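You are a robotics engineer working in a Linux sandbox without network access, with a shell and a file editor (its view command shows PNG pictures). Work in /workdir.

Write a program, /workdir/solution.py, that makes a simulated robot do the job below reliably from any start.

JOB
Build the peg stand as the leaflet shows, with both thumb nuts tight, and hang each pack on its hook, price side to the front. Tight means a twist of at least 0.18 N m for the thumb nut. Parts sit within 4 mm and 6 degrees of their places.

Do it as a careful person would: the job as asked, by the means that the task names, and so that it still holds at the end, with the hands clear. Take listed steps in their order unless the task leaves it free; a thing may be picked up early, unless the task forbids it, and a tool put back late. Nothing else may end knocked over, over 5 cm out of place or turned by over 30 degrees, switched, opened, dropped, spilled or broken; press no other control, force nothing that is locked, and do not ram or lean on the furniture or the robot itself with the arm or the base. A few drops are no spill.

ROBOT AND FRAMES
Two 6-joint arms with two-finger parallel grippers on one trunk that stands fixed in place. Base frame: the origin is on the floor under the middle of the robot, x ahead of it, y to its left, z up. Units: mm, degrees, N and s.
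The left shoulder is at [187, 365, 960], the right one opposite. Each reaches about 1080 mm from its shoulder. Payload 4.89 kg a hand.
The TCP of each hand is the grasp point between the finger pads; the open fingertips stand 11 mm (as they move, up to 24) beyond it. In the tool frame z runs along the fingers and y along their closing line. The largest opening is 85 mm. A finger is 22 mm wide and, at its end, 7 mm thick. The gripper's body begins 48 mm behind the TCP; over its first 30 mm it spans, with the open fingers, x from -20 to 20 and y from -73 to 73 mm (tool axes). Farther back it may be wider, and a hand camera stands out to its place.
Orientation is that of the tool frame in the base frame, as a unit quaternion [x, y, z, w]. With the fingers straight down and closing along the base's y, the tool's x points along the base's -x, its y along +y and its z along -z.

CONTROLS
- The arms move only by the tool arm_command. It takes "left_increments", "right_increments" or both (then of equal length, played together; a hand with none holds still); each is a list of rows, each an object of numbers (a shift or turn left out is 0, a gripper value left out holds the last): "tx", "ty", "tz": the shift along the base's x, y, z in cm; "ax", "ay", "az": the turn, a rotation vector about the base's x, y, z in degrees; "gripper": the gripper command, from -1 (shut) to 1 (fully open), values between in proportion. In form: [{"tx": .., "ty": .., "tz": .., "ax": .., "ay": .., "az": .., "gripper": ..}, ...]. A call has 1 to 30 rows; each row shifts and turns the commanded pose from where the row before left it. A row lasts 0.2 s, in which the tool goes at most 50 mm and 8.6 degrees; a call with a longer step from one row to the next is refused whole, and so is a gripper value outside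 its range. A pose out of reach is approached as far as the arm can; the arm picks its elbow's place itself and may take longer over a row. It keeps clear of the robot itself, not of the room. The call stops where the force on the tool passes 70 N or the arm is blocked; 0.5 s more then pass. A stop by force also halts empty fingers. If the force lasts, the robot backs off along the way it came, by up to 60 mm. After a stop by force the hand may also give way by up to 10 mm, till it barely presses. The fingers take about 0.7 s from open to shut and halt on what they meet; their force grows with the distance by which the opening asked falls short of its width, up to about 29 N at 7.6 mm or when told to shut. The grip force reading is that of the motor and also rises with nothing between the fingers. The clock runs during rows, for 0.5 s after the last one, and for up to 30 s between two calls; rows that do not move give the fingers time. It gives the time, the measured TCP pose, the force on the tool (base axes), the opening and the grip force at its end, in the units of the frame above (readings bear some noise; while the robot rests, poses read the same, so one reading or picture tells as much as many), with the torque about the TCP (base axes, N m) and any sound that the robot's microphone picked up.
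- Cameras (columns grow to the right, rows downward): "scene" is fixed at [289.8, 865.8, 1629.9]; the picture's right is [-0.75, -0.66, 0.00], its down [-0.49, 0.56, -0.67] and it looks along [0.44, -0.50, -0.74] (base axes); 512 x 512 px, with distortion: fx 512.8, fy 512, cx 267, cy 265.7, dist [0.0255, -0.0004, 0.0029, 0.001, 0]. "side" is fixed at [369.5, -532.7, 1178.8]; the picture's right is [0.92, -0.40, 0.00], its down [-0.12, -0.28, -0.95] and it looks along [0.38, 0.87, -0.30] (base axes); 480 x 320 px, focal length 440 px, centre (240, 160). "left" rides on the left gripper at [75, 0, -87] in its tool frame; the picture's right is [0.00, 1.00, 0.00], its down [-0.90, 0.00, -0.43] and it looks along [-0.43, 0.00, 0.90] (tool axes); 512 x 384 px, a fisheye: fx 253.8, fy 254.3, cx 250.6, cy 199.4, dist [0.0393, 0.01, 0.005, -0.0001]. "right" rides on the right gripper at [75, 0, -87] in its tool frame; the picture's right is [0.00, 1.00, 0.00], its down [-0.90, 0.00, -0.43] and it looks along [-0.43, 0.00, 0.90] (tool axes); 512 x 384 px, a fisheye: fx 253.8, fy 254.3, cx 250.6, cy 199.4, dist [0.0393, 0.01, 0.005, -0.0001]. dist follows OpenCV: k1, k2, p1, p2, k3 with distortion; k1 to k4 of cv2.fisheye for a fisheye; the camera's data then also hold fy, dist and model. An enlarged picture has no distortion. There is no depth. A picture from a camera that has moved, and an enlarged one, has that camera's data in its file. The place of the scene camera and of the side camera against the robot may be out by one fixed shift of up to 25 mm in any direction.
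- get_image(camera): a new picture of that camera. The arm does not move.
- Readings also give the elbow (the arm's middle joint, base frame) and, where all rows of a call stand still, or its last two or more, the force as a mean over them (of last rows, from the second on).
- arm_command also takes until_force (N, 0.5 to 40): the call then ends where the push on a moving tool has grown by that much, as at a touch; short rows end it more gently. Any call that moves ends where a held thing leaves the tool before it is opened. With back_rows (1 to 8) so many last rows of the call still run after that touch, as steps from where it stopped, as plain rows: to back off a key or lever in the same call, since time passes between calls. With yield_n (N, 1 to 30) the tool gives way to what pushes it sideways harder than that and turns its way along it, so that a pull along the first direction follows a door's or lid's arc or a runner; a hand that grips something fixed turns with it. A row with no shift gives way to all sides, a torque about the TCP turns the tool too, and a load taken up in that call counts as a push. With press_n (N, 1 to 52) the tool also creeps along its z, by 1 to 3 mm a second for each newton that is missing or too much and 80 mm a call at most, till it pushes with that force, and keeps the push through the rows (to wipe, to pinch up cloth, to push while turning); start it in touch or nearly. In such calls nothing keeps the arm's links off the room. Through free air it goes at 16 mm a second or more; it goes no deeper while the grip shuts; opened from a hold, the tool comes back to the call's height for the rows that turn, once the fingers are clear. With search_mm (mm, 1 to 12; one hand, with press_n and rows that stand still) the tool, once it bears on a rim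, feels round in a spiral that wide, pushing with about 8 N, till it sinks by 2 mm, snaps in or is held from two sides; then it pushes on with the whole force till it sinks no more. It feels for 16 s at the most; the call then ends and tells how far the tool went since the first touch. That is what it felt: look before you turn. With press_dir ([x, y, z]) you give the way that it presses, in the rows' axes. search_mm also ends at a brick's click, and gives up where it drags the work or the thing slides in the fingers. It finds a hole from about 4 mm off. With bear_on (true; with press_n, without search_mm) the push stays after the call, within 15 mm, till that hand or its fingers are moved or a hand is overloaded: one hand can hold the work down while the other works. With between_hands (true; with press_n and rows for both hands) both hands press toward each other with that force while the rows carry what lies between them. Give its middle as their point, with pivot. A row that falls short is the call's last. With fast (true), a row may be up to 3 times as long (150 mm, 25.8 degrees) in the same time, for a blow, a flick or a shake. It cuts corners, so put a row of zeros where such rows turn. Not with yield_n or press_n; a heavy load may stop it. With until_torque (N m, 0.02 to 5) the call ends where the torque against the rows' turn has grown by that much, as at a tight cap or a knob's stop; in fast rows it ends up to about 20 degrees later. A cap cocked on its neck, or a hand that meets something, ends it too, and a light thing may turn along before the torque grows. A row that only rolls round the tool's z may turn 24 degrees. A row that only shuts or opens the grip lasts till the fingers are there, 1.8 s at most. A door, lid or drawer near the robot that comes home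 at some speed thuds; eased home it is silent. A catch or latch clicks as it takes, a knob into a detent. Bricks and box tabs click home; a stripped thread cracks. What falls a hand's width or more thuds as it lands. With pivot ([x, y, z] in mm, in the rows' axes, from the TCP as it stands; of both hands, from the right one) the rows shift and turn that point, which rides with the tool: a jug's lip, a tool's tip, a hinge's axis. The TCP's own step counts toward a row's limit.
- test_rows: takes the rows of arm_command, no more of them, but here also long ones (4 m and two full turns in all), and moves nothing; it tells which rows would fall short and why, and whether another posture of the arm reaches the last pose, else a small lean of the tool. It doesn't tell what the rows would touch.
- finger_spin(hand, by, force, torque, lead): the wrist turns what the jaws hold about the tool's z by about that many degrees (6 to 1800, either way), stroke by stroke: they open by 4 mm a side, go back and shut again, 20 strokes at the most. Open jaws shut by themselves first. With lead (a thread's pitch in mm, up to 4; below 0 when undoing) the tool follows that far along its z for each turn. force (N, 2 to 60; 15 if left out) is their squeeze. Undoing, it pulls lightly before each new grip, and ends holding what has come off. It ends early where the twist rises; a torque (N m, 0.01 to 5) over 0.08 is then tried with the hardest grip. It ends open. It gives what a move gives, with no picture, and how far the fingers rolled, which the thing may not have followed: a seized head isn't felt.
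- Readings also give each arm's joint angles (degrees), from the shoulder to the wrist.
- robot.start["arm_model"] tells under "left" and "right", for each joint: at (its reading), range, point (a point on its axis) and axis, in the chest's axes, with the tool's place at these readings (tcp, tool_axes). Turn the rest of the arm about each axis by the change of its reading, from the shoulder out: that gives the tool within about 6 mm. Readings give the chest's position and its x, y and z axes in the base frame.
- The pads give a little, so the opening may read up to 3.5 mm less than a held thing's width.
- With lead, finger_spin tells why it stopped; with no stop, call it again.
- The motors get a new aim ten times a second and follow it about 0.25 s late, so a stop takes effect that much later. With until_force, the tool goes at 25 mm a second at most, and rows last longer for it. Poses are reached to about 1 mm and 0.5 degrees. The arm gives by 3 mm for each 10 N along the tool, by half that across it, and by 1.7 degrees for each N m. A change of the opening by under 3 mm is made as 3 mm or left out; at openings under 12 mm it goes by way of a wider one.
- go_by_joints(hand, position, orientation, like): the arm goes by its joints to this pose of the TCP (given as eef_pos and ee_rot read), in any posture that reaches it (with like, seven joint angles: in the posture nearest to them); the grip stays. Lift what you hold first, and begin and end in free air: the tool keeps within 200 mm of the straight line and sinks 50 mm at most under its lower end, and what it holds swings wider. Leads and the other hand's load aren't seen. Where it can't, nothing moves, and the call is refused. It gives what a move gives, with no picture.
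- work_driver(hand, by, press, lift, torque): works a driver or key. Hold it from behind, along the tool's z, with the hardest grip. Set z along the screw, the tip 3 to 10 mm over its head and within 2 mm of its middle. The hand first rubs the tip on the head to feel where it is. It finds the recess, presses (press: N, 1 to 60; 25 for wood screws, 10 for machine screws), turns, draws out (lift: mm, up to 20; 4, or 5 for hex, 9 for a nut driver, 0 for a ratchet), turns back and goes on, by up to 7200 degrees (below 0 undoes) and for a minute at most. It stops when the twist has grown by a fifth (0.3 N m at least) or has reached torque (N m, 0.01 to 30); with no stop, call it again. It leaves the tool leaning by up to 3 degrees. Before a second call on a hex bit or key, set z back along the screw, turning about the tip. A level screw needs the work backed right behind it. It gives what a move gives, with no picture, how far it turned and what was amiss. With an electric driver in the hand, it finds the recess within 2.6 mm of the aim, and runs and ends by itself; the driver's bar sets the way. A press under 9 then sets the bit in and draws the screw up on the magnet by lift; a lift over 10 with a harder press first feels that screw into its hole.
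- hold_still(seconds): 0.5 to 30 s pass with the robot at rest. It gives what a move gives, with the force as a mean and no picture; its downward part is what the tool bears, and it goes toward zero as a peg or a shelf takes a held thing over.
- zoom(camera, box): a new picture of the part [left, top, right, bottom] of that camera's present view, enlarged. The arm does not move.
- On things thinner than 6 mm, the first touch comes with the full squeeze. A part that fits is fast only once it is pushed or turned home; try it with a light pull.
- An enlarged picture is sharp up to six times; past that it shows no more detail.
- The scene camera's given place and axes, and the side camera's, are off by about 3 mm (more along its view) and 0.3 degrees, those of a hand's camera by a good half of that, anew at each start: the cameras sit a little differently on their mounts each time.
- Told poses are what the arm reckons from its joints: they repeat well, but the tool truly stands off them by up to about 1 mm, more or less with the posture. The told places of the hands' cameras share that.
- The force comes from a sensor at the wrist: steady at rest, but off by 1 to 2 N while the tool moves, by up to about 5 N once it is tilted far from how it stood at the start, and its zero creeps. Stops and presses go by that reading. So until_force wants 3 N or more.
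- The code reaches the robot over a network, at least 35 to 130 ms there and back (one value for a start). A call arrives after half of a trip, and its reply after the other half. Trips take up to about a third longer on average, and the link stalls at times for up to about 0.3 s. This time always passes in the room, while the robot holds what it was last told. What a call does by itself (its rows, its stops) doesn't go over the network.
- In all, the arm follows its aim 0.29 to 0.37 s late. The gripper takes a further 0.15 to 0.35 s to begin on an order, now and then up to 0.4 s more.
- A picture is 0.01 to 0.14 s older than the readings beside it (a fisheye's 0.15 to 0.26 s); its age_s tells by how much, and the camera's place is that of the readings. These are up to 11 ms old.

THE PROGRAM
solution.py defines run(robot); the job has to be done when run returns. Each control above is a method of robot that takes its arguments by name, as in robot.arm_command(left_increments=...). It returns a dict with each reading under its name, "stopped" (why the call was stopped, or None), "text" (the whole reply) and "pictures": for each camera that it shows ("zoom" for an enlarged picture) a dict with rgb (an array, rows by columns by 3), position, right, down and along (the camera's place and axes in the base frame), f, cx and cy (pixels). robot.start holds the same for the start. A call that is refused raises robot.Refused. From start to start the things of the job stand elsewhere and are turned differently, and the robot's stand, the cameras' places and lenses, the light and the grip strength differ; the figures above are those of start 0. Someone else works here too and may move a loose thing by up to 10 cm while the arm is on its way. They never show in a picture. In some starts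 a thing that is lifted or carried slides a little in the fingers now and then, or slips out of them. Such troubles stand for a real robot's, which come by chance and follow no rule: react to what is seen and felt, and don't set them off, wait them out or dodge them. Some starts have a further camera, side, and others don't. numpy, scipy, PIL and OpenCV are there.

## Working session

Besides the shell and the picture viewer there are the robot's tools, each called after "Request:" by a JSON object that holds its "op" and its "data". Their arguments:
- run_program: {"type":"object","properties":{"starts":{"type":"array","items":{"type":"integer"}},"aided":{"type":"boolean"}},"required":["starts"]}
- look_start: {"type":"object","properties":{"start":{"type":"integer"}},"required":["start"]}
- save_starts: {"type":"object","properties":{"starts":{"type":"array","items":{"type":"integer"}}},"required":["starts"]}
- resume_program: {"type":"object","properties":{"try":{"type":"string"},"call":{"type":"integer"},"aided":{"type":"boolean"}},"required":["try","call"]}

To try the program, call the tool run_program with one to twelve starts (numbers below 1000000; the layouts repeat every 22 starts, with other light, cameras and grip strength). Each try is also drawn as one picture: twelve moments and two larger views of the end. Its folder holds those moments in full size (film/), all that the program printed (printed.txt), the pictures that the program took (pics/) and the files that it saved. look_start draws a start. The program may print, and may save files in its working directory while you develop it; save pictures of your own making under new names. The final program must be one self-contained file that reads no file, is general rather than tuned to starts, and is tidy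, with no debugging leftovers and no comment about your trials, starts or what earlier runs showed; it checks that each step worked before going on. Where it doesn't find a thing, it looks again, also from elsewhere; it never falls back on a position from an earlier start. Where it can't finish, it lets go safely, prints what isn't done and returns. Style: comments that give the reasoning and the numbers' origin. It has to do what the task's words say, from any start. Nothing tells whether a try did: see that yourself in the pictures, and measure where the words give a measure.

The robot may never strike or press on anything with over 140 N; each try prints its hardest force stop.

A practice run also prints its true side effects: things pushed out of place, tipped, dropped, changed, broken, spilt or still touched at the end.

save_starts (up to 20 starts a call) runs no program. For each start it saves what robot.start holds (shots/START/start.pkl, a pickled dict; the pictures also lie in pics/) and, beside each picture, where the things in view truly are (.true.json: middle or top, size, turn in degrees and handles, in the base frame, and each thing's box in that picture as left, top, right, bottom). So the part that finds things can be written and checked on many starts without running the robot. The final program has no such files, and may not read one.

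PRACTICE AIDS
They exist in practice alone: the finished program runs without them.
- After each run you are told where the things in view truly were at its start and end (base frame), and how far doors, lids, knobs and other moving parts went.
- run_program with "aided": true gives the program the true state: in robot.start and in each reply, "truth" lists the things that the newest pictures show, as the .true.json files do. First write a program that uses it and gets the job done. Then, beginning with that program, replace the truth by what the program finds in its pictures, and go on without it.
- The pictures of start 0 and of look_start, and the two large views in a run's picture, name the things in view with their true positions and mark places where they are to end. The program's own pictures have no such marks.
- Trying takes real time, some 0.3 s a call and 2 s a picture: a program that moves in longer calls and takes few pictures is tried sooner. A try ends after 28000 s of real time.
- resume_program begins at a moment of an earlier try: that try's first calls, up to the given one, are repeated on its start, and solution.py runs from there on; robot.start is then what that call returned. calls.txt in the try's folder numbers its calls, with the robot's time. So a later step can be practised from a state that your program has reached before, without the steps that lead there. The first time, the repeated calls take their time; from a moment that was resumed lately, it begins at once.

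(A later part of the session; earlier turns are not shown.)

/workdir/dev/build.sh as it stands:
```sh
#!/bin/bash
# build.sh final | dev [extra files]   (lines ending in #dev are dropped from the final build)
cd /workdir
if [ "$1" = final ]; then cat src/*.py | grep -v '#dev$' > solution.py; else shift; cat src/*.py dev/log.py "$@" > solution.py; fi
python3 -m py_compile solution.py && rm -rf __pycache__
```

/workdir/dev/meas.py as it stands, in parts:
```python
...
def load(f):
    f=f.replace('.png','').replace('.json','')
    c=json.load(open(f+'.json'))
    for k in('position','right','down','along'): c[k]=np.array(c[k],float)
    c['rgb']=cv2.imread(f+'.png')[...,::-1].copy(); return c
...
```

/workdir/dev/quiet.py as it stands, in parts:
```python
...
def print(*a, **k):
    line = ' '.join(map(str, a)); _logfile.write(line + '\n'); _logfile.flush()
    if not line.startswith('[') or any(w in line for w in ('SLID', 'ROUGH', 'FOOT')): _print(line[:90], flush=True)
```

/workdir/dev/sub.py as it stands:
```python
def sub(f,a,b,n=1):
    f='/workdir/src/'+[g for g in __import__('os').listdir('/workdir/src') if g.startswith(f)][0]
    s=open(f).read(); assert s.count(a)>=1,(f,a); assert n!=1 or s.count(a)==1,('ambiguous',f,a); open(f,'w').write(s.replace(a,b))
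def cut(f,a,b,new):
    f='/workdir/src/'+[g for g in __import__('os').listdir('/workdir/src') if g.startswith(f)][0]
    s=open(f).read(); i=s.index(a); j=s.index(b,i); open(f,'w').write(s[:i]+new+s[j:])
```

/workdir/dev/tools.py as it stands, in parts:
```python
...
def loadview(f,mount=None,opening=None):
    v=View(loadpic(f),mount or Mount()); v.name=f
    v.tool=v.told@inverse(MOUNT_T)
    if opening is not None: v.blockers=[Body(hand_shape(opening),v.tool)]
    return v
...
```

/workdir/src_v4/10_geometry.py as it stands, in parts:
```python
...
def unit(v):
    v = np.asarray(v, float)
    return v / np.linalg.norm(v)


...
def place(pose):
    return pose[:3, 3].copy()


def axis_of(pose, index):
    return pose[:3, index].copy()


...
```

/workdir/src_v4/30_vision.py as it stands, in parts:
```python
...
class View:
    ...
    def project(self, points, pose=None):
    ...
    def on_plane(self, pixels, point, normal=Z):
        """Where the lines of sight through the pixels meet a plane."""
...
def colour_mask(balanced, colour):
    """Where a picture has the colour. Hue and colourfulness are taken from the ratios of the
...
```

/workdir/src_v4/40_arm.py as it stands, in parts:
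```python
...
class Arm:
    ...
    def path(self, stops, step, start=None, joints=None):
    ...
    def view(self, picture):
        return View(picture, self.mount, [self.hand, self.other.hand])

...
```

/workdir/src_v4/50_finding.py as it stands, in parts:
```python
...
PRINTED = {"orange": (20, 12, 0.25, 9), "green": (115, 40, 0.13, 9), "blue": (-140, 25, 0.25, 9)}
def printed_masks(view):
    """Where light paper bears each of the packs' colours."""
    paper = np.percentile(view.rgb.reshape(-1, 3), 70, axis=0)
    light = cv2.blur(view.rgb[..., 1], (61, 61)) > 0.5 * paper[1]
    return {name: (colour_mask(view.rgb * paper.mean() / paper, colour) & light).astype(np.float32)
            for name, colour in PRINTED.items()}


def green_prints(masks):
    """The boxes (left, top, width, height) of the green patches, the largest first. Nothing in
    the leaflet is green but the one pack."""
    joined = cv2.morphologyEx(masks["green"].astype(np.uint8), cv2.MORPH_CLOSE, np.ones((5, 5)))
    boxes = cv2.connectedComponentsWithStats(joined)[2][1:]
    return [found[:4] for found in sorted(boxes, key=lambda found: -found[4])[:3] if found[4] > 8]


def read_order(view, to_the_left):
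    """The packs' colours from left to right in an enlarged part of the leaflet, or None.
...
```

View /tmp/ends.png

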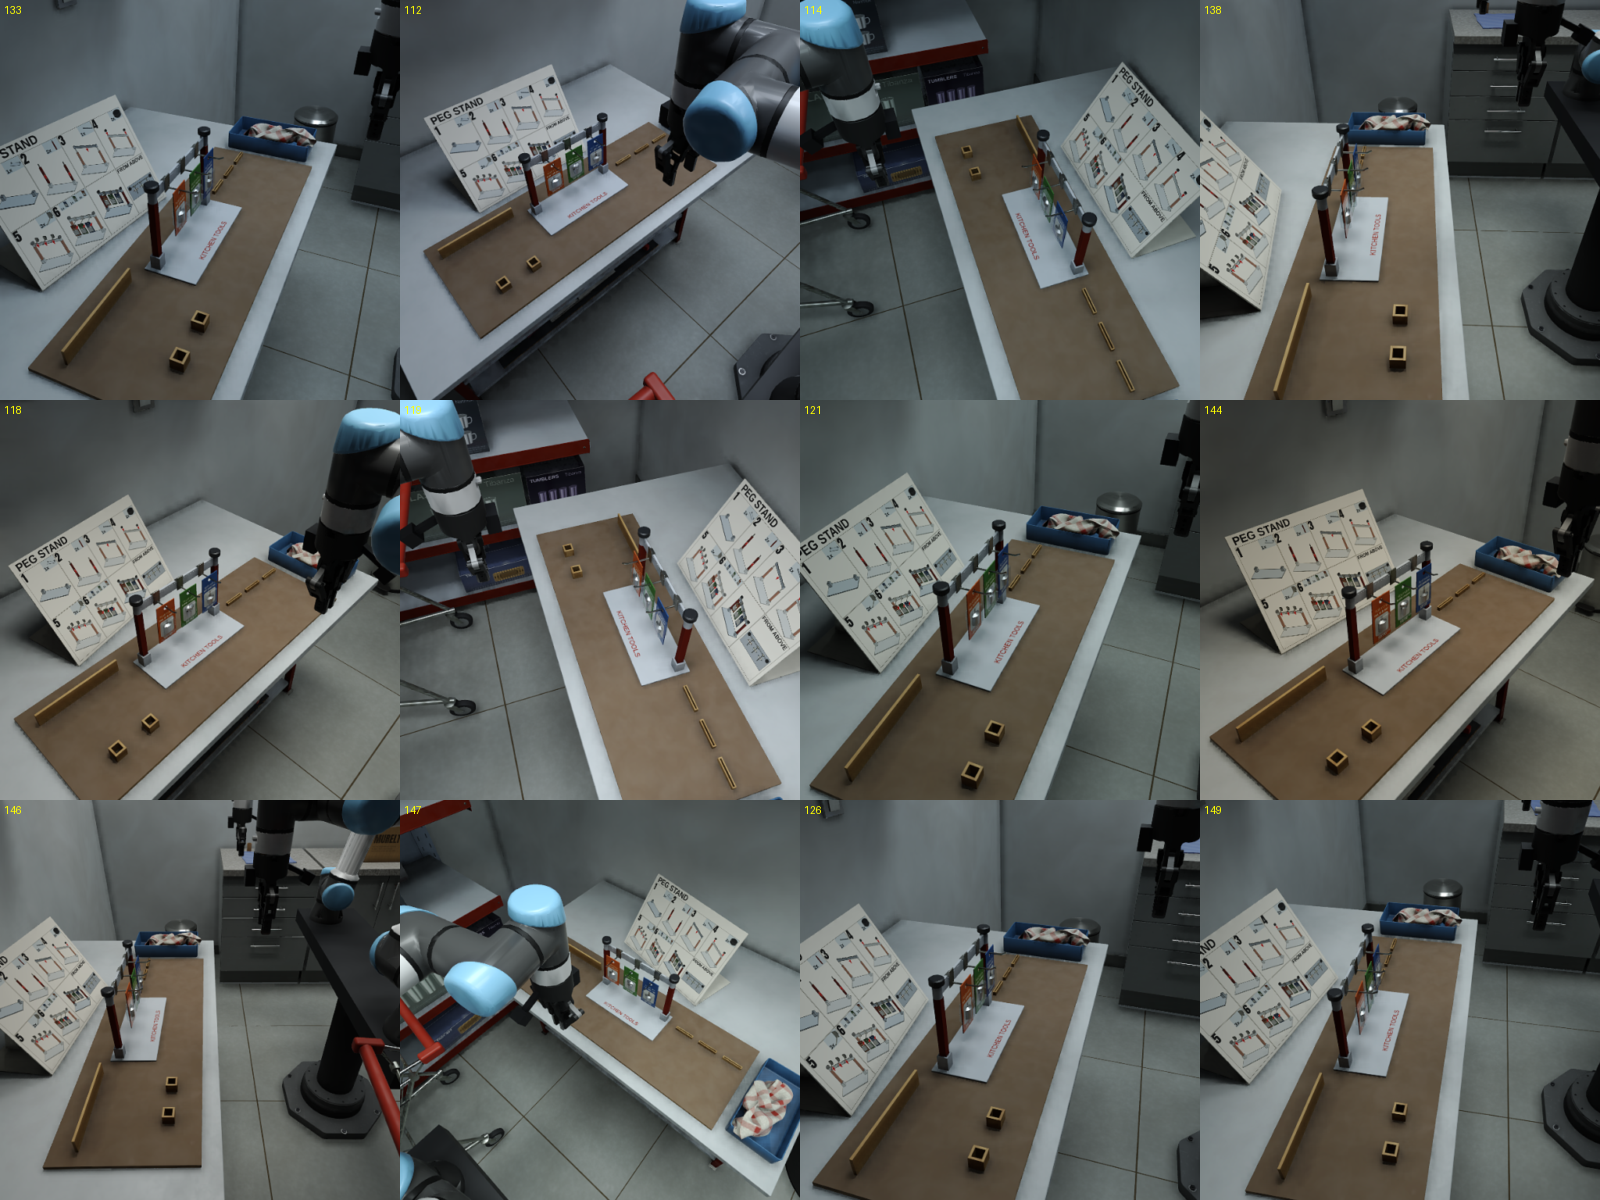

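```bash
cd /workdir; grep -n -A62 'def printed_masks' src/50_finding.py; cat dev/t36.py | head -30; grep -n -A12 'def loadview' dev/tools.py; ls runs/043_start144/pics | grep png | sed -n 40,62p | tr '\n' ' '; sed -n 100,125p runs/043_start144/calls.txt | tr '\n' ';'; python3 - <<'EOF'
from PIL import Image
W=Image.new('RGB',(3*480,2*480))
for i,n in enumerate(['061','064','067','062','065','068']):
    im=Image.open(f'/workdir/runs/043_start144/pics/{n}_zoom.png').convert('RGB'); print(im.size)
    W.paste(im.resize((480,480)),(480*(i%3),480*(i//3)))
W.save('/tmp/leaf.png')
EOF
```

```text
237:def printed_masks(view):
238-    """Where light paper bears each of the packs' colours."""
239-    paper = np.percentile(view.rgb.reshape(-1, 3), 70, axis=0)
240-    light = cv2.blur(view.rgb[..., 1], (61, 61)) > 0.5 * paper[1]
241-    return {name: (colour_mask(view.rgb * paper.mean() / paper, colour) & light).astype(np.float32)
242-            for name, colour in PRINTED.items()}
243-
244-
245-def green_prints(masks):
246-    """The boxes (left, top, width, height) of the green patches, the largest first. Nothing in
247-    the leaflet is green but the one pack."""
248-    joined = cv2.morphologyEx(masks["green"].astype(np.uint8), cv2.MORPH_CLOSE, np.ones((5, 5)))
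249-    boxes = cv2.connectedComponentsWithStats(joined)[2][1:]
250-    return [found[:4] for found in sorted(boxes, key=lambda found: -found[4])[:3] if found[4] > 8]
251-
252-
253-def read_order(view, to_the_left):
254-    """The packs' colours from left to right in an enlarged part of the leaflet, or None.
255-
256-    The three are drawn alike, evenly spaced in a row, and closer together than they are wide
257-    twice over; that tells them from the parts list and from the posts, which are orange too.
258-    """
259-    masks, scores = printed_masks(view), {}
260-    for left, top, width, height in green_prints(masks):
261-        if not 25 < width < 80:
262-            continue
263-        pattern = np.pad(masks["green"][top:top + height, left:left + width], 4)
264-        alike = {name: cv2.matchTemplate(np.pad(mask, 400), pattern, cv2.TM_CCOEFF_NORMED)
265-                 for name, mask in masks.items()}
266-        pitches = np.mgrid[-2 * width:2 * width, -2 * width:2 * width].reshape(2, -1).T
267-        lengths = np.linalg.norm(pitches, axis=1)
268-        pitches = pitches[(0.9 * width < lengths) & (lengths < 2 * width)
269-                          & (pitches @ unit(to_the_left) < -0.6 * lengths)]
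270-        for order in itertools.permutations(masks):
271-            spots = {name: (left + 396, top + 396) + (slot - order.index("green")) * pitches
272-                     for slot, name in enumerate(order)}
273-            score = np.min([alike[name][v, u] for name, spot in spots.items()
274-                            for u, v in [spot.T]], axis=0).max()
275-            scores[order] = max(score, scores.get(order, 0))
276-    ranked = sorted(scores, key=scores.get, reverse=True)
277-    log('order',[(o,round(float(scores[o]),2)) for o in ranked[:2]])  #dev
278-    return ranked[0] if ranked and scores[ranked[0]] > max(0.35, scores[ranked[1]] + 0.12) else None
# offline: calibrate from a final run's pictures, then replay nut checks
exec(open('/workdir/dev/tools.py').read())
def calib_run(d,dy=0):
    fs=sorted(glob.glob(d+'/pics/*_zoom.png')); m=Mount()
    foot=Body(FOOT,shift(860,370+dy,749),(4,4,5,.05,.05,1))
    S=[loadview(f,m,85) for f in fs[:6]]
    fit(S,[foot],[m],reach=10)
    plate = apply(foot.pose, grid(range(-50, 10, 5), range(-100, 101, 10), [PLATE_TOP]))
    grey = np.median(np.vstack([v.rgb[v.pixels_of(plate)[1]] for v in S]), axis=0); m.grey=grey/grey.mean()
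    V=[loadview(f,m,85) for f in fs[6:20]]
    foot=foot.loosened(3,3,3,.05,.05,1); fit(V,[foot],[m],reach=22); fit(V,[foot],[m],reach=8)
    return m,foot,fs
if __name__=='__main__':
    d='/workdir/runs/038_start19'
    m,foot,fs=calib_run(d,50); print(show(foot.pose),foot.support,show(m.pose))
    post=Body(POST,foot.pose@shift(0,-130,6)); rail=Body(RAIL,foot.pose@shift(0,0,181))
    def log(*a): print(*a)
    ims=[]
    for pair in (('272','274'),('305','307')):
        V=[loadview(f'{d}/pics/{n}_zoom.png',m,50) for n in pair]
        for dz in (0,-1.5,1.5):
          for dx in (0,1.5):
            b=settle(V,NUTS,foot.pose@shift(dx,-130,213+dz),[foot,post,rail],False)
            print(pair,dz,dx,show(b.pose),round(b.merit,2),round(b.support,2),NUTS.likeness(V,b,[foot,post,rail]))
        ims+=[overlay(v,[b],k=1,others=[post,rail]) for v in V]
    sheet(ims,'/tmp/m1.png',4)
9:def loadview(f,mount=None,opening=None):
10-    v=View(loadpic(f),mount or Mount()); v.name=f
11-    v.tool=v.told@inverse(MOUNT_T)
12-    if opening is not None: v.blockers=[Body(hand_shape(opening),v.tool)]
13-    return v
14-def overlay(v,bodies,k=1.5,gamma=0.65,others=()):
15-    im=cv2.resize((255*(v.rgb/255.)**gamma).astype(np.uint8),None,fx=k,fy=k,interpolation=cv2.INTER_CUBIC)
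16-    for b in bodies:
17-        loc,n=v.edges(b,[o for o in (*bodies,*others) if o is not b],6)
18-        for p in v.project(apply(b.pose,loc)):
19-            cv2.circle(im,tuple(np.round(((p+.5)*k-.5)*16).astype(int)),12,(0,255,0),-1,cv2.LINE_AA,4)
20-    return im
21-def sheet(ims,out,cols=3):
100_zoom.png 103_zoom.png 105_zoom.png 107_zoom.png 110_zoom.png 112_zoom.png 114_zoom.png 116_zoom.png 119_zoom.png 121_zoom.png 123_zoom.png 126_zoom.png 127_zoom.png 129_zoom.png 130_zoom.png 132_zoom.png 134_zoom.png 137_zoom.png 145_right.png 146_zoom.png 147_zoom.png 148_zoom.png 150_zoom.png 100 199.1 s zoom;101 204.5 s arm_command;102 204.6 s zoom;103 207.3 s arm_command;104 207.3 s zoom;105 212.2 s arm_command;106 212.2 s zoom;107 212.4 s zoom;108 214.5 s arm_command;109 214.6 s zoom;110 214.8 s zoom;111 217.6 s arm_command;112 217.6 s zoom;113 221.2 s arm_command;114 221.2 s zoom;115 224.3 s arm_command;116 224.4 s zoom;117 226.1 s arm_command;118 229.1 s arm_command;119 230.6 s arm_command;120 234.0 s arm_command;121 236.3 s arm_command;122 240.2 s arm_command;123 240.2 s get_image;124 240.3 s zoom;125 240.4 s zoom;(512, 512)
(512, 512)
(512, 512)
(512, 512)
(512, 512)
(512, 512)
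```

View /tmp/leaf.png

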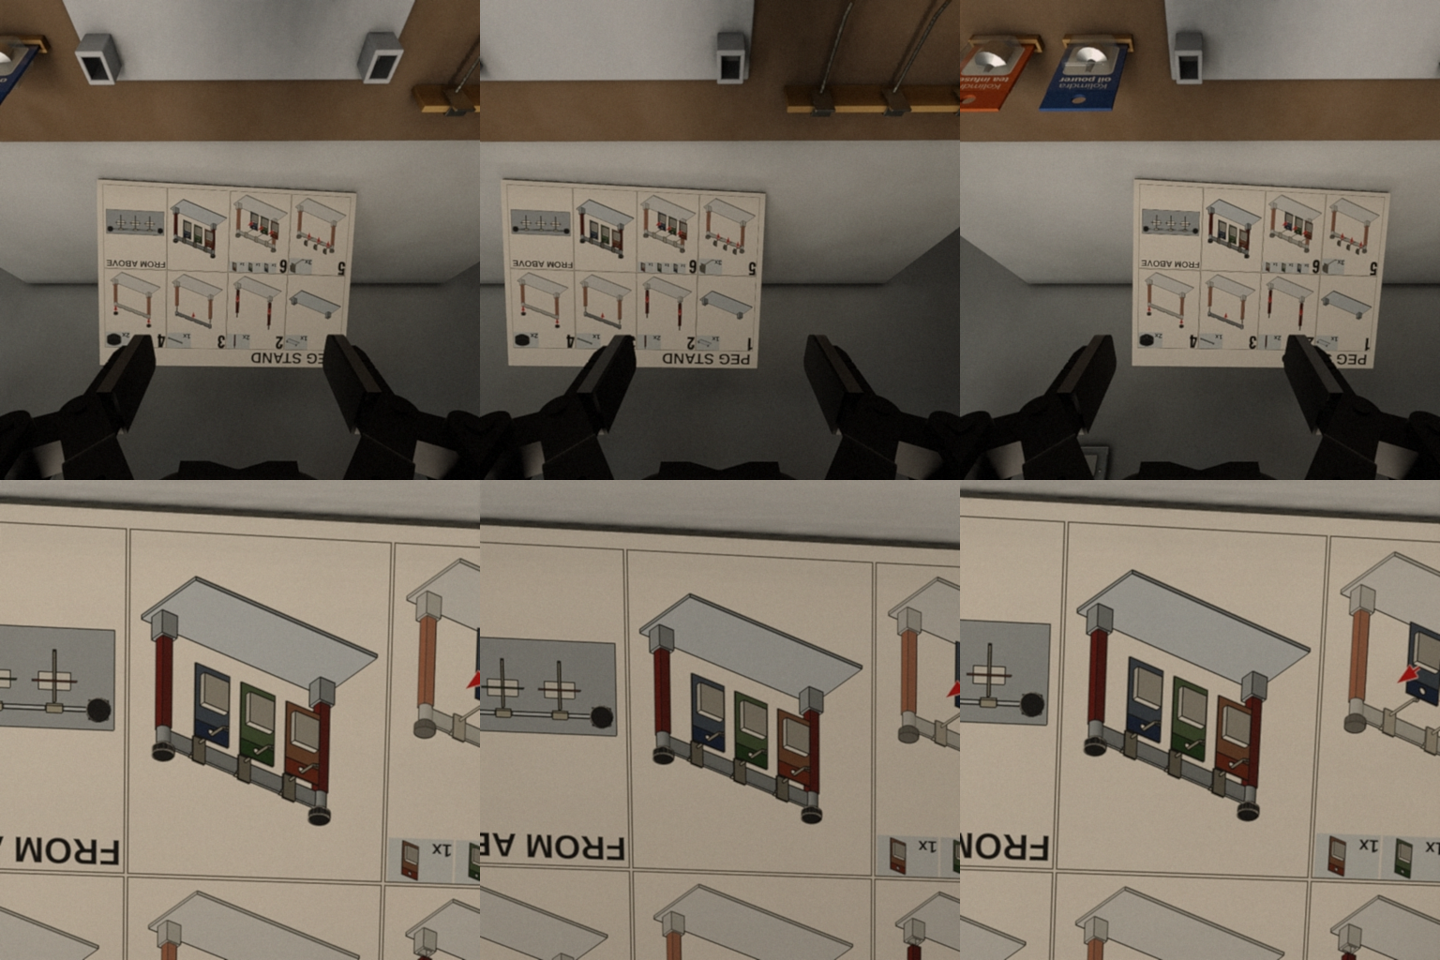

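```bash
cd /workdir; head -8 dev/tools.py; grep -n -B1 -A14 'def colour_mask' src/*.py; grep -n -A3 '^PRINTED' src/*.py; for d in runs/043_*; do echo $d $(stat -c %y $d/solution.py | cut -c12-19) $(stat -c %y $d/printed.txt | cut -c12-19); done
cat > dev/t40.py <<'EOF'
# offline: leaflet scores on all enlarged leaflet pictures of recent runs
exec(open('/workdir/dev/tools.py').read())
import pickle
CASES=[]
for d in sorted(glob.glob('/workdir/runs/0[2-4]*_start*')):
    fs=sorted(glob.glob(d+'/pics/*_zoom.json'))[15:60]
    for f in fs:
        j=json.load(open(f))
        p=np.array(j['position']); a=np.array(j['along'])
        if abs(p[2]-1067)<45 and a[0]>0.75 and abs(a[1])<0.55 and j['f']>700 and 700<p[0]<790:
            CASES.append(f[:-5]+'.png')
print(len(CASES)); pickle.dump(CASES,open('/tmp/leafcases.pkl','wb'))
EOF
python3 -c "
import json
for n in ('061','062','065','068'): print(json.load(open(f'/workdir/runs/043_start144/pics/{n}_zoom.json')))"
```

```text
import json,glob,sys,os
_src=''.join(open(f).read() for f in sorted(glob.glob('/workdir/src/*.py')))
exec(compile(_src,'src','exec'),globals())
np.set_printoptions(precision=2,suppress=True,linewidth=170)
def loadpic(f):
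    f=f.replace('.png','').replace('.json','')
    c=json.load(open(f+'.json')); c['rgb']=cv2.imread(f+'.png')[...,::-1].copy(); return c
MOUNT_T=frame((75,0,-87),(-0.4312,0,0.9023),np.array([-0.9023,0,-0.4312]))
src/30_vision.py-131-
src/30_vision.py:132:def colour_mask(balanced, colour):
src/30_vision.py-133-    """Where a picture has the colour. Hue and colourfulness are taken from the ratios of the
src/30_vision.py-134-    channels, which do not change with the brightness."""
src/30_vision.py-135-    red, green, blue = np.log(cv2.GaussianBlur(balanced, (0, 0), 1.0) + 6).transpose(2, 0, 1)
src/30_vision.py-136-    tint = red - (green + blue) / 2, (green - blue) * 0.866
src/30_vision.py-137-    hue, spread, least, most = colour
src/30_vision.py-138-    return ((np.abs((heading(tint) - hue + 180) % 360 - 180) <= spread)
src/30_vision.py-139-            & (least <= np.hypot(*tint)) & (np.hypot(*tint) < most))
src/30_vision.py-140-
src/30_vision.py-141-
src/30_vision.py-142-def sample(picture, pixels):
src/30_vision.py-143-    """The picture's values at pixels of any array shape, interpolated."""
src/30_vision.py-144-    flat = np.asarray(pixels, np.float32).reshape(-1, 2)
src/30_vision.py-145-    padded = np.zeros((-(-len(flat) // 1024) * 1024, 2), np.float32)
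src/30_vision.py-146-    padded[:len(flat)] = flat
src/50_finding.py:234:PRINTED = {"orange": (20, 12, 0.25, 9), "green": (115, 40, 0.13, 9), "blue": (-140, 25, 0.25, 9)}
src/50_finding.py-235-
src/50_finding.py-236-
src/50_finding.py-237-def printed_masks(view):
runs/043_start112 03:18:15 04:13:49
runs/043_start114 03:18:12 03:49:17
runs/043_start118 03:17:31 03:48:14
runs/043_start119 03:18:14 03:48:17
runs/043_start121 03:17:32 03:49:30
runs/043_start126 03:16:43 04:14:32
runs/043_start133 03:18:06 04:10:42
runs/043_start138 03:17:24 03:51:46
runs/043_start144 03:16:46 04:23:33
runs/043_start146 03:16:46 03:52:21
runs/043_start147 03:17:32 03:44:25
runs/043_start149 03:16:44 04:10:18
{'position': [746.1, 370.8, 1067.4], 'right': [0.0006, 1.0, 0.0007], 'down': [0.4166, -0.0008, 0.9091], 'along': [0.9091, -0.0003, -0.4166], 'f': 261.8, 'cx': 255.0, 'cy': 310.9, 'age_s': 0.23}
{'position': [746.1, 370.7, 1067.4], 'right': [0.0006, 1.0, 0.0007], 'down': [0.4167, -0.0008, 0.909], 'along': [0.909, -0.0003, -0.4167], 'f': 1098.8, 'cx': 458.5, 'cy': 517.7, 'age_s': 0.24}
{'position': [746.1, 490.9, 1067.3], 'right': [0.0002, 1.0, 0.0004], 'down': [0.4175, -0.0005, 0.9086], 'along': [0.9086, -0.0, -0.4175], 'f': 1016.0, 'cx': 762.8, 'cy': 502.7, 'age_s': 0.224}
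{'position': [746.1, 250.6, 1067.3], 'right': [0.0001, 1.0, 0.0001], 'down': [0.4167, -0.0001, 0.909], 'along': [0.909, 0.0001, -0.4167], 'f': 1105.8, 'cx': 99.5, 'cy': 512.3, 'age_s': 0.232}
```

```bash
cd /workdir; cat >> dev/t40.py <<'EOF'
OUT=[]
def log(*a): OUT.append(a)
def evaluate():
    rows=[]
    for f in CASES:
        v=loadview(f); OUT.clear()
        r=read_order(v,np.array([1.,0]))
        rows.append((f,r,OUT[-1][1]))
    return rows
if __name__=='__main__':
    for f,r,s in evaluate():
        if not s or s[0][1]<0.47 or r!=('orange','green','blue'): print(f[14:],r and ''.join(c[0] for c in r),[(''.join(c[0] for c in o),x) for o,x in s])
    ims=[]
    for n in ('062','065','068'):
        v=loadview(f'/workdir/runs/043_start144/pics/{n}_zoom.png'); m=printed_masks(v)
        ims.append((255*np.dstack([m['orange'],m['green'],m['blue']])).astype(np.uint8))
    cv2.imwrite('/tmp/m1.png',np.hstack(ims)[...,::-1])
EOF
OMP_NUM_THREADS=1 timeout 200 python3 dev/t40.py
```

```text
75
020_start1/pics/060_zoom.png ogb [('ogb', 0.45), ('obg', 0.0)]
020_start5/pics/055_zoom.png ogb [('ogb', 0.46), ('obg', 0.0)]
026_start8/pics/062_zoom.png ogb [('ogb', 0.44), ('gbo', 0.04)]
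027_start8/pics/062_zoom.png ogb [('ogb', 0.44), ('obg', 0.0)]
032_start44/pics/062_zoom.png ogb [('ogb', 0.44), ('gbo', 0.04)]
032_start49/pics/062_zoom.png ogb [('ogb', 0.45), ('gbo', 0.06)]
032_start50/pics/062_zoom.png ogb [('ogb', 0.44), ('obg', 0.0)]
034_start67/pics/067_zoom.png ogb [('ogb', 0.44), ('obg', 0.0)]
034_start72/pics/062_zoom.png ogb [('ogb', 0.46), ('obg', 0.0)]
034_start74/pics/062_zoom.png ogb [('ogb', 0.44), ('obg', 0.0)]
037_start12/pics/062_zoom.png ogb [('ogb', 0.44), ('obg', 0.0)]
037_start15/pics/062_zoom.png ogb [('ogb', 0.38), ('gbo', 0.19)]
037_start16/pics/062_zoom.png ogb [('ogb', 0.45), ('gbo', 0.07)]
038_start18/pics/062_zoom.png ogb [('ogb', 0.42), ('obg', 0.0)]
038_start20/pics/062_zoom.png ogb [('ogb', 0.42), ('obg', 0.0)]
038_start21/pics/062_zoom.png ogb [('ogb', 0.37), ('gbo', 0.16)]
038_start34/pics/062_zoom.png ogb [('ogb', 0.41), ('gbo', 0.14)]
039_start105/pics/067_zoom.png ogb [('ogb', 0.38), ('gbo', 0.19)]
039_start59/pics/062_zoom.png ogb [('ogb', 0.41), ('gbo', 0.18)]
039_start94/pics/062_zoom.png ogb [('ogb', 0.46), ('obg', 0.0)]
040_start59/pics/062_zoom.png ogb [('ogb', 0.38), ('gbo', 0.21)]
041_start113/pics/062_zoom.png ogb [('ogb', 0.44), ('gbo', 0.19)]
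041_start115/pics/062_zoom.png ogb [('ogb', 0.44), ('obg', 0.0)]
041_start123/pics/062_zoom.png ogb [('ogb', 0.44), ('gbo', 0.03)]
043_start118/pics/062_zoom.png ogb [('ogb', 0.44), ('gbo', 0.12)]
043_start138/pics/062_zoom.png ogb [('ogb', 0.44), ('gbo', 0.11)]
043_start144/pics/062_zoom.png None [('ogb', 0.35), ('gbo', 0.26)]
043_start144/pics/065_zoom.png None [('ogb', 0.37), ('gbo', 0.32)]
043_start144/pics/068_zoom.png None [('ogb', 0.27), ('gbo', 0.23)]
043_start144/pics/127_zoom.png None [('ogb', 0.33), ('gbo', 0.23)]
043_start144/pics/130_zoom.png ogb [('ogb', 0.44), ('gbo', 0.31)]
```

View /tmp/m1.png

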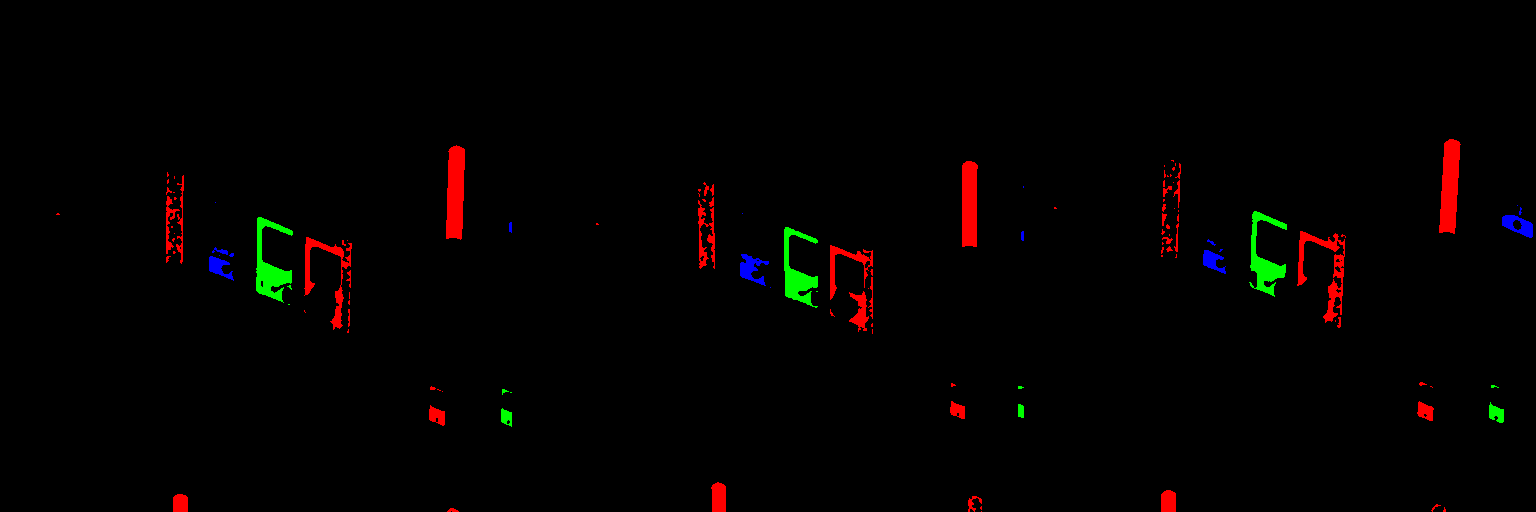

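```bash
cd /workdir; cat > dev/t41.py <<'EOF'
__name__='x'
exec(open('/workdir/dev/t40.py').read())
ALL=list(CASES)
hard=[f for f in ALL if any(k in f for k in ('start144','037_start15','038_start21','039_start105','040_start59','041_start113','032_start44','038_start18'))]
V={f:loadview(f) for f in ALL}
LIGHT=0.5
def printed_masks(view):
    paper = np.percentile(view.rgb.reshape(-1, 3), 70, axis=0)
    light = cv2.blur(view.rgb[..., 1], (61, 61)) > LIGHT * paper[1]
    return {name: (colour_mask(view.rgb * paper.mean() / paper, colour) & light).astype(np.float32)
            for name, colour in PRINTED.items()}
def ev(fs):
    best=[];mar=[]
    for f in fs:
        OUT.clear(); read_order(V[f],np.array([1.,0])); s=OUT[-1][1]
        ok=bool(s) and s[0][0]==('orange','green','blue')
        best.append(s[0][1] if ok else -1); mar.append(s[0][1]-s[1][1] if ok else -1)
    return np.array(best),np.array(mar)
if len(sys.argv)>1:
  LIGHT=float(sys.argv[1])
  for o in ((20,12),(23,11),(26,12)):
    for bl in (0.25,0.15):
        PRINTED['orange']=(*o,0.25,9); PRINTED['blue']=(-140,25 if bl==0.25 else 30,bl,9)
        b,m=ev(hard); print(LIGHT,o,bl,'min best %.2f mean %.2f  min margin %.2f mean %.2f'%(b.min(),b.mean(),m.min(),m.mean()),flush=True)
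EOF
(OMP_NUM_THREADS=1 timeout 100 python3 dev/t41.py 0.5 > /tmp/a.txt &  OMP_NUM_THREADS=1 timeout 100 python3 dev/t41.py 0.35 > /tmp/b.txt; wait); cat /tmp/a.txt /tmp/b.txt
```

```text
75
0.5 (20, 12) 0.25 min best 0.27 mean 0.38  min margin 0.04 mean 0.19
0.5 (20, 12) 0.15 min best 0.31 mean 0.39  min margin 0.02 mean 0.18
0.5 (23, 11) 0.25 min best 0.30 mean 0.44  min margin 0.23 mean 0.37
0.5 (23, 11) 0.15 min best 0.40 mean 0.47  min margin 0.25 mean 0.38
0.5 (26, 12) 0.25 min best 0.31 mean 0.45  min margin 0.27 mean 0.42
0.5 (26, 12) 0.15 min best 0.43 mean 0.49  min margin 0.30 mean 0.45
75
0.35 (20, 12) 0.25 min best 0.48 mean 0.63  min margin 0.21 mean 0.45
0.35 (20, 12) 0.15 min best 0.79 mean 0.85  min margin 0.51 mean 0.65
0.35 (23, 11) 0.25 min best 0.48 mean 0.63  min margin 0.34 mean 0.57
0.35 (23, 11) 0.15 min best 0.79 mean 0.87  min margin 0.64 mean 0.79
0.35 (26, 12) 0.25 min best 0.48 mean 0.63  min margin 0.42 mean 0.61
0.35 (26, 12) 0.15 min best 0.79 mean 0.86  min margin 0.72 mean 0.83
```

```bash
cd /workdir; cat > dev/t42.py <<'EOF'
import sys
mode=sys.argv.pop()
exec(open('/workdir/dev/t41.py').read())
OLD=(0.5,dict(PRINTED)); NEW=(0.35,{**PRINTED,'orange':(25,12,0.25,9),'blue':(-140,30,0.15,9)})
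def use(c):
    global LIGHT
    LIGHT=c[0]; PRINTED.update(c[1])
if mode=='all':
    use(NEW); b,m=ev(ALL); print('new: best',np.sort(b)[:5],b.mean(),'margin',np.sort(m)[:5],m.mean())
    rank={0.5:[],0.35:[]}
    for f in ALL:
        n=int(f[-12:-9]); w=f[:-12]+f'{n-1:03d}_zoom.png'
        if not os.path.exists(w): continue
        W=loadview(w); z=V[f]
        true=W.project(place(z.pose)+300*unit(z.on_plane((256,256),place(z.pose)+300*axis_of(z.pose,2),axis_of(z.pose,2))[0]-place(z.pose)))
        for c in (OLD,NEW):
            use(c); g=green_prints(printed_masks(W))
            d=[np.linalg.norm(np.array([l+a/2,t+h/2])-true) for l,t,a,h in g]
            rank[c[0]].append(next((i for i,x in enumerate(d) if x<12),-1))
    for k,r in rank.items(): print(k,collections.Counter(r))
else:
    rng=np.random.default_rng(0); fs=ALL[::4]+hard[-5:]
    for f in fs:
        v=V[f]; x=v.rgb/255.
        x=cv2.GaussianBlur(x,(0,0),rng.uniform(.3,1.3))**rng.uniform(.85,1.2)*rng.uniform(.6,1.3)*rng.uniform(.88,1.12,3)+rng.normal(0,.012,x.shape)
        v.rgb=(255*x.clip(0,1)).astype(v.rgb.dtype)
    for c in (OLD,NEW):
        use(c); b,m=ev(fs); print(c[0],'disturbed: best',np.sort(b)[:5],b.mean(),'margin',np.sort(m)[:5],m.mean())
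EOF
(OMP_NUM_THREADS=1 timeout 100 python3 dev/t42.py all > /tmp/a.txt 2>&1 &  OMP_NUM_THREADS=1 timeout 100 python3 dev/t42.py dist > /tmp/b.txt 2>&1; wait); cat /tmp/a.txt /tmp/b.txt; sed -n 228,236p src/50_finding.py
```

```text
75
new: best [0.79 0.81 0.82 0.82 0.83] 0.8961333333333332 margin [0.59 0.59 0.6  0.6  0.61] 0.8057333333333333
0.5 Counter({0: 75})
0.35 Counter({0: 75})
75
0.5 disturbed: best [-1.    0.2   0.2   0.25  0.28] 0.38375000000000004 margin [-1.    0.    0.    0.05  0.07] 0.23958333333333334
0.35 disturbed: best [0.75 0.75 0.78 0.78 0.79] 0.82875 margin [0.5  0.53 0.53 0.57 0.59] 0.6729166666666666
                and other.gap(body.middle[None], 9) > 5 for other in found):
            found.append(body)
    return found


# In the leaflet's print the packs' colours are duller.
PRINTED = {"orange": (20, 12, 0.25, 9), "green": (115, 40, 0.13, 9), "blue": (-140, 25, 0.25, 9)}
```

```bash
cd /workdir; cat > /tmp/e.py <<'EOF'
exec(open('/workdir/dev/sub.py').read())
sub('50', '''# In the leaflet's print the packs' colours are duller.
PRINTED = {"orange": (20, 12, 0.25, 9), "green": (115, 40, 0.13, 9), "blue": (-140, 25, 0.25, 9)}
''', '''# In the leaflet's print the packs' colours are duller. The orange stops short of the posts' red.
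PRINTED = {"orange": (25, 12, 0.25, 9), "green": (115, 40, 0.13, 9), "blue": (-140, 30, 0.15, 9)}
''')
sub('50', '''    """Where light paper bears each of the packs' colours."""
''', '''    """Where light paper bears each of the packs' colours. Dense print halves its brightness."""
''')
sub('50', '(61, 61)) > 0.5 * paper[1]', '(61, 61)) > 0.35 * paper[1]')
EOF
python3 /tmp/e.py; dev/build.sh final; diff final_v4.py solution.py; awk 'length>100' solution.py | wc -l; cp solution.py final_v5.py; rm -rf src_v5; cp -r src src_v5
```

```text
1275,1276c1275,1276
< # In the leaflet's print the packs' colours are duller.
< PRINTED = {"orange": (20, 12, 0.25, 9), "green": (115, 40, 0.13, 9), "blue": (-140, 25, 0.25, 9)}
---
> # In the leaflet's print the packs' colours are duller. The orange stops short of the posts' red.
> PRINTED = {"orange": (25, 12, 0.25, 9), "green": (115, 40, 0.13, 9), "blue": (-140, 30, 0.15, 9)}
1280c1280
<     """Where light paper bears each of the packs' colours."""
---
>     """Where light paper bears each of the packs' colours. Dense print halves its brightness."""
1282c1282
<     light = cv2.blur(view.rgb[..., 1], (61, 61)) > 0.5 * paper[1]
---
>     light = cv2.blur(view.rgb[..., 1], (61, 61)) > 0.35 * paper[1]
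0
```

Request:
{"op": "run_program", "data": {"starts": [150,151,152,153,132,139]}}

```text
start 150: the program ran to its end; ended at 1042 s after 453 calls; force stops 0; side effects: none; picture: runs/044_start150/film.png
truly, at the start (base frame, mm): stand post middle [710.0, 650.0, 854.0], turned -90.0 degrees; stand post middle [710.0, 560.0, 854.0], turned -90.0 degrees; notched rail middle [660.0, 401.0, 761.0], turned -72.0 degrees; display hook middle [861.0, 695.0, 781.0], turned -90.0 degrees; tea infuser pack middle [855.0, 18.0, 805.0], turned -90.0 degrees; display hook middle [861.0, 620.0, 781.0], turned -90.0 degrees; bottle stopper pack middle [855.0, -69.0, 805.0], turned -90.0 degrees; display hook middle [861.0, 545.0, 781.0], turned -90.0 degrees; oil pourer pack middle [855.0, 105.0, 805.0], turned -90.0 degrees; thumb nut middle [698.0, 88.0, 758.0], turned 162.0 degrees; thumb nut middle [715.0, -5.0, 758.0], turned -90.0 degrees; tea towel middle [773.0, -197.0, 780.0], its own corners [[745.0, -164.0, 745.0], [868.0, -242.0, 745.0], [837.0, -158.0, 745.0], [672.0, -171.0, 745.0]], 17% lying open; blue towel tub middle [790.0, -215.0, 767.0], turned -90.0 degrees
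truly, at the end (base frame, mm): stand post middle [860.0, 190.0, 860.0], turned -92.0 degrees; stand post middle [860.0, 450.0, 860.0], turned -92.0 degrees; notched rail middle [860.0, 320.0, 942.0], turned 90.0 degrees; display hook middle [826.0, 245.0, 943.0], turned -90.0 degrees; tea infuser pack middle [826.0, 394.0, 886.0], turned -90.0 degrees; display hook middle [827.0, 320.0, 943.0], turned -90.0 degrees; bottle stopper pack middle [824.0, 319.0, 886.0], turned -91.0 degrees; display hook middle [827.0, 394.0, 943.0], turned -90.0 degrees; oil pourer pack middle [826.0, 245.0, 886.0], turned -90.0 degrees; thumb nut middle [860.0, 450.0, 964.0], turned 132.0 degrees; thumb nut middle [860.0, 190.0, 964.0], turned -115.0 degrees
The stand is built and the packs are hung.

start 151: the program ran to its end; ended at 1576 s after 607 calls; force stops 0; side effects: none; picture: runs/044_start151/film.png
truly, at the start (base frame, mm): stand post middle [710.0, 750.0, 854.0], turned -90.0 degrees; stand post middle [710.0, 660.0, 854.0], turned -90.0 degrees; notched rail middle [644.0, 449.0, 761.0], turned 89.0 degrees; display hook middle [861.0, 795.0, 781.0], turned -90.0 degrees; tea infuser pack middle [855.0, 118.0, 805.0], turned -90.0 degrees; display hook middle [861.0, 720.0, 781.0], turned -90.0 degrees; bottle stopper pack middle [855.0, 31.0, 805.0], turned -90.0 degrees; display hook middle [861.0, 645.0, 781.0], turned -90.0 degrees; oil pourer pack middle [855.0, 205.0, 805.0], turned -90.0 degrees; thumb nut middle [715.0, 180.0, 758.0], turned -90.0 degrees; thumb nut middle [730.0, 93.0, 758.0], turned -23.0 degrees; tea towel middle [773.0, -97.0, 780.0], its own corners [[745.0, -64.0, 745.0], [868.0, -142.0, 745.0], [837.0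, -58.0, 745.0], [672.0, -71.0, 745.0]], 17% lying open; blue towel tub middle [790.0, -115.0, 767.0], turned -90.0 degrees
truly, at the end (base frame, mm): stand post middle [860.0, 290.0, 860.0], turned -92.0 degrees; stand post middle [860.0, 550.0, 860.0], turned -92.0 degrees; notched rail middle [860.0, 420.0, 942.0], turned -90.0 degrees; display hook middle [826.0, 345.0, 943.0], turned -90.0 degrees; tea infuser pack middle [827.0, 495.0, 886.0], turned -90.0 degrees; display hook middle [826.0, 421.0, 943.0], turned -90.0 degrees; bottle stopper pack middle [826.0, 421.0, 886.0], turned -90.0 degrees; display hook middle [826.0, 495.0, 943.0], turned -90.0 degrees; oil pourer pack middle [827.0, 345.0, 886.0], turned -90.0 degrees; thumb nut middle [860.0, 550.0, 964.0], turned -112.0 degrees; thumb nut middle [860.0, 290.0, 964.0], turned -47.0 degrees
middle hook: a move stopped in row 10 (left hand): the held thing left the tool; the commanded pose is now the measured one
middle hook: the hook does not come to lie so that it can be put in
middle hook: a move stopped in row 7 (left hand): the held thing left the tool; the commanded pose is now the measured one
The stand is built and the packs are hung.

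start 152: the program ran to its end; ended at 1030 s after 453 calls; force stops 0; side effects: none; picture: runs/044_start152/film.png
truly, at the start (base frame, mm): stand post middle [710.0, 700.0, 854.0], turned -90.0 degrees; stand post middle [710.0, 610.0, 854.0], turned -90.0 degrees; notched rail middle [685.0, 370.0, 761.0], turned -90.0 degrees; display hook middle [861.0, 745.0, 781.0], turned -90.0 degrees; tea infuser pack middle [855.0, 68.0, 805.0], turned -90.0 degrees; display hook middle [861.0, 670.0, 781.0], turned -90.0 degrees; bottle stopper pack middle [855.0, -19.0, 805.0], turned -90.0 degrees; display hook middle [861.0, 595.0, 781.0], turned -90.0 degrees; oil pourer pack middle [855.0, 155.0, 805.0], turned -90.0 degrees; thumb nut middle [696.0, 122.0, 758.0], turned 135.0 degrees; thumb nut middle [698.0, 36.0, 758.0], turned -33.0 degrees; tea towel middle [773.0, -147.0, 780.0], its own corners [[745.0, -114.0, 745.0], [868.0, -192.0, 745.0], [837.0, -108.0, 745.0], [672.0, -121.0, 745.0]], 17% lying open; blue towel tub middle [790.0, -165.0, 767.0], turned -90.0 degrees
truly, at the end (base frame, mm): stand post middle [860.0, 240.0, 860.0], turned -91.0 degrees; stand post middle [860.0, 500.0, 860.0], turned -92.0 degrees; notched rail middle [860.0, 370.0, 942.0], turned -90.0 degrees; display hook middle [827.0, 295.0, 943.0], turned -90.0 degrees; tea infuser pack middle [827.0, 445.0, 886.0], turned -90.0 degrees; display hook middle [827.0, 370.0, 943.0], turned -90.0 degrees; bottle stopper pack middle [827.0, 370.0, 886.0], turned -90.0 degrees; display hook middle [827.0, 445.0, 943.0], turned -90.0 degrees; oil pourer pack middle [826.0, 295.0, 886.0], turned -90.0 degrees; thumb nut middle [860.0, 499.0, 964.0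], turned 109.0 degrees; thumb nut middle [860.0, 240.0, 964.0], turned -57.0 degrees
The stand is built and the packs are hung.

start 153: the program ran to its end; ended at 1033 s after 454 calls; force stops 0; side effects: none; picture: runs/044_start153/film.png
truly, at the start (base frame, mm): stand post middle [710.0, 700.0, 854.0], turned -90.0 degrees; stand post middle [710.0, 610.0, 854.0], turned -90.0 degrees; notched rail middle [638.0, 371.0, 761.0], turned 99.0 degrees; display hook middle [861.0, 745.0, 781.0], turned -90.0 degrees; tea infuser pack middle [855.0, 68.0, 805.0], turned -90.0 degrees; display hook middle [861.0, 670.0, 781.0], turned -90.0 degrees; bottle stopper pack middle [855.0, -19.0, 805.0], turned -90.0 degrees; display hook middle [861.0, 595.0, 781.0], turned -90.0 degrees; oil pourer pack middle [855.0, 155.0, 805.0], turned -90.0 degrees; thumb nut middle [722.0, 142.0, 758.0], turned 104.0 degrees; thumb nut middle [715.0, 45.0, 758.0], turned -90.0 degrees; tea towel middle [773.0, -147.0, 780.0], its own corners [[745.0, -114.0, 745.0], [868.0, -192.0, 745.0], [837.0, -108.0, 745.0], [672.0, -121.0, 745.0]], 17% lying open; brown work board middle [795.0, 370.0, 764.0], turned -90.0 degrees; stand foot middle [823.0, 370.0, 769.0], turned -90.0 degrees; blue towel tub middle [790.0, -165.0, 767.0], turned -90.0 degrees
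truly, at the end (base frame, mm): stand post middle [860.0, 240.0, 860.0], turned -92.0 degrees; stand post middle [860.0, 500.0, 860.0], turned -91.0 degrees; notched rail middle [861.0, 370.0, 942.0], turned -90.0 degrees; display hook middle [827.0, 294.0, 943.0], turned -90.0 degrees; tea infuser pack middle [827.0, 445.0, 886.0], turned -90.0 degrees; display hook middle [827.0, 370.0, 943.0], turned -90.0 degrees; bottle stopper pack middle [827.0, 369.0, 886.0], turned -90.0 degrees; display hook middle [827.0, 445.0, 943.0], turned -90.0 degrees; oil pourer pack middle [827.0, 294.0, 886.0], turned -90.0 degrees; thumb nut middle [860.0, 500.0, 964.0], turned 77.0 degrees; thumb nut middle [860.0, 240.0, 964.0], turned -115.0 degrees
The stand is built and the packs are hung.

start 132: the program ran to its end; ended at 1055 s after 454 calls; force stops 0; side effects: none; picture: runs/044_start132/film.png
truly, at the start (base frame, mm): stand post middle [710.0, 700.0, 854.0], turned -90.0 degrees; stand post middle [710.0, 610.0, 854.0], turned -90.0 degrees; notched rail middle [704.0, 438.0, 761.0], turned 93.0 degrees; display hook middle [861.0, 745.0, 781.0], turned -90.0 degrees; tea infuser pack middle [855.0, 68.0, 805.0], turned -90.0 degrees; display hook middle [861.0, 670.0, 781.0], turned -90.0 degrees; bottle stopper pack middle [855.0, -19.0, 805.0], turned -90.0 degrees; display hook middle [861.0, 595.0, 781.0], turned -90.0 degrees; oil pourer pack middle [855.0, 155.0, 805.0], turned -90.0 degrees; thumb nut middle [715.0, 130.0, 758.0], turned -90.0 degrees; thumb nut middle [715.0, 45.0, 758.0], turned -90.0 degrees; tea towel middle [773.0, -147.0, 780.0], its own corners [[745.0, -114.0, 745.0], [868.0, -192.0, 745.0],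 [837.0, -108.0, 745.0], [672.0, -121.0, 745.0]], 17% lying open; blue towel tub middle [790.0, -165.0, 767.0], turned -90.0 degrees
truly, at the end (base frame, mm): stand post middle [860.0, 500.0, 860.0], turned -92.0 degrees; stand post middle [860.0, 240.0, 860.0], turned -92.0 degrees; notched rail middle [860.0, 370.0, 942.0], turned -90.0 degrees; display hook middle [826.0, 294.0, 943.0], turned -90.0 degrees; tea infuser pack middle [827.0, 445.0, 886.0], turned -90.0 degrees; display hook middle [826.0, 370.0, 943.0], turned -90.0 degrees; bottle stopper pack middle [827.0, 370.0, 886.0], turned -90.0 degrees; display hook middle [826.0, 445.0, 943.0], turned -90.0 degrees; oil pourer pack middle [827.0, 294.0, 886.0], turned -90.0 degrees; thumb nut middle [860.0, 500.0, 964.0], turned -109.0 degrees; thumb nut middle [860.0, 240.0, 964.0], turned -114.0 degrees
The stand is built and the packs are hung.

start 139: the program ran to its end; ended at 1536 s after 593 calls; force stops 0; side effects: none; picture: runs/044_start139/film.png
truly, at the start (base frame, mm): stand post middle [710.0, 700.0, 854.0], turned -90.0 degrees; stand post middle [710.0, 610.0, 854.0], turned -90.0 degrees; notched rail middle [726.0, 434.0, 761.0], turned 90.0 degrees; display hook middle [861.0, 745.0, 781.0], turned -90.0 degrees; tea infuser pack middle [855.0, 68.0, 805.0], turned -90.0 degrees; display hook middle [861.0, 670.0, 781.0], turned -90.0 degrees; bottle stopper pack middle [855.0, -19.0, 805.0], turned -90.0 degrees; display hook middle [861.0, 595.0, 781.0], turned -90.0 degrees; oil pourer pack middle [855.0, 155.0, 805.0], turned -90.0 degrees; thumb nut middle [715.0, 130.0, 758.0], turned -90.0 degrees; thumb nut middle [715.0, 45.0, 758.0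], turned -90.0 degrees; tea towel middle [773.0, -147.0, 780.0], its own corners [[745.0, -114.0, 745.0], [868.0, -192.0, 745.0], [837.0, -108.0, 745.0], [672.0, -121.0, 745.0]], 17% lying open; blue towel tub middle [790.0, -165.0, 767.0], turned -90.0 degrees; brown work board middle [795.0, 370.0, 764.0], turned -90.0 degrees; stand foot middle [823.0, 370.0, 769.0], turned -90.0 degrees
truly, at the end (base frame, mm): stand post middle [860.0, 499.0, 860.0], turned -92.0 degrees; stand post middle [860.0, 239.0, 860.0], turned -92.0 degrees; notched rail middle [860.0, 370.0, 942.0], turned -90.0 degrees; display hook middle [826.0, 294.0, 943.0], turned -90.0 degrees; tea infuser pack middle [827.0, 444.0, 886.0], turned -90.0 degrees; display hook middle [827.0, 369.0, 943.0], turned -90.0 degrees; bottle stopper pack middle [827.0, 369.0, 886.0], turned -89.0 degrees; display hook middle [827.0, 444.0, 943.0], turned -90.0 degrees; oil pourer pack middle [827.0, 295.0, 886.0], turned -90.0 degrees; thumb nut middle [860.0, 499.0, 964.0], turned -118.0 degrees; thumb nut middle [860.0, 239.0, 964.0], turned -101.0 degrees
rail: a move stopped in row 7 (left hand): the held thing left the tool; the commanded pose is now the measured one
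rail: a move stopped in row 9 (left hand): the held thing left the tool; the commanded pose is now the measured one
rail: a move stopped in row 8 (left hand): the held thing left the tool; the commanded pose is now the measured one
The stand is built and the packs are hung.
```

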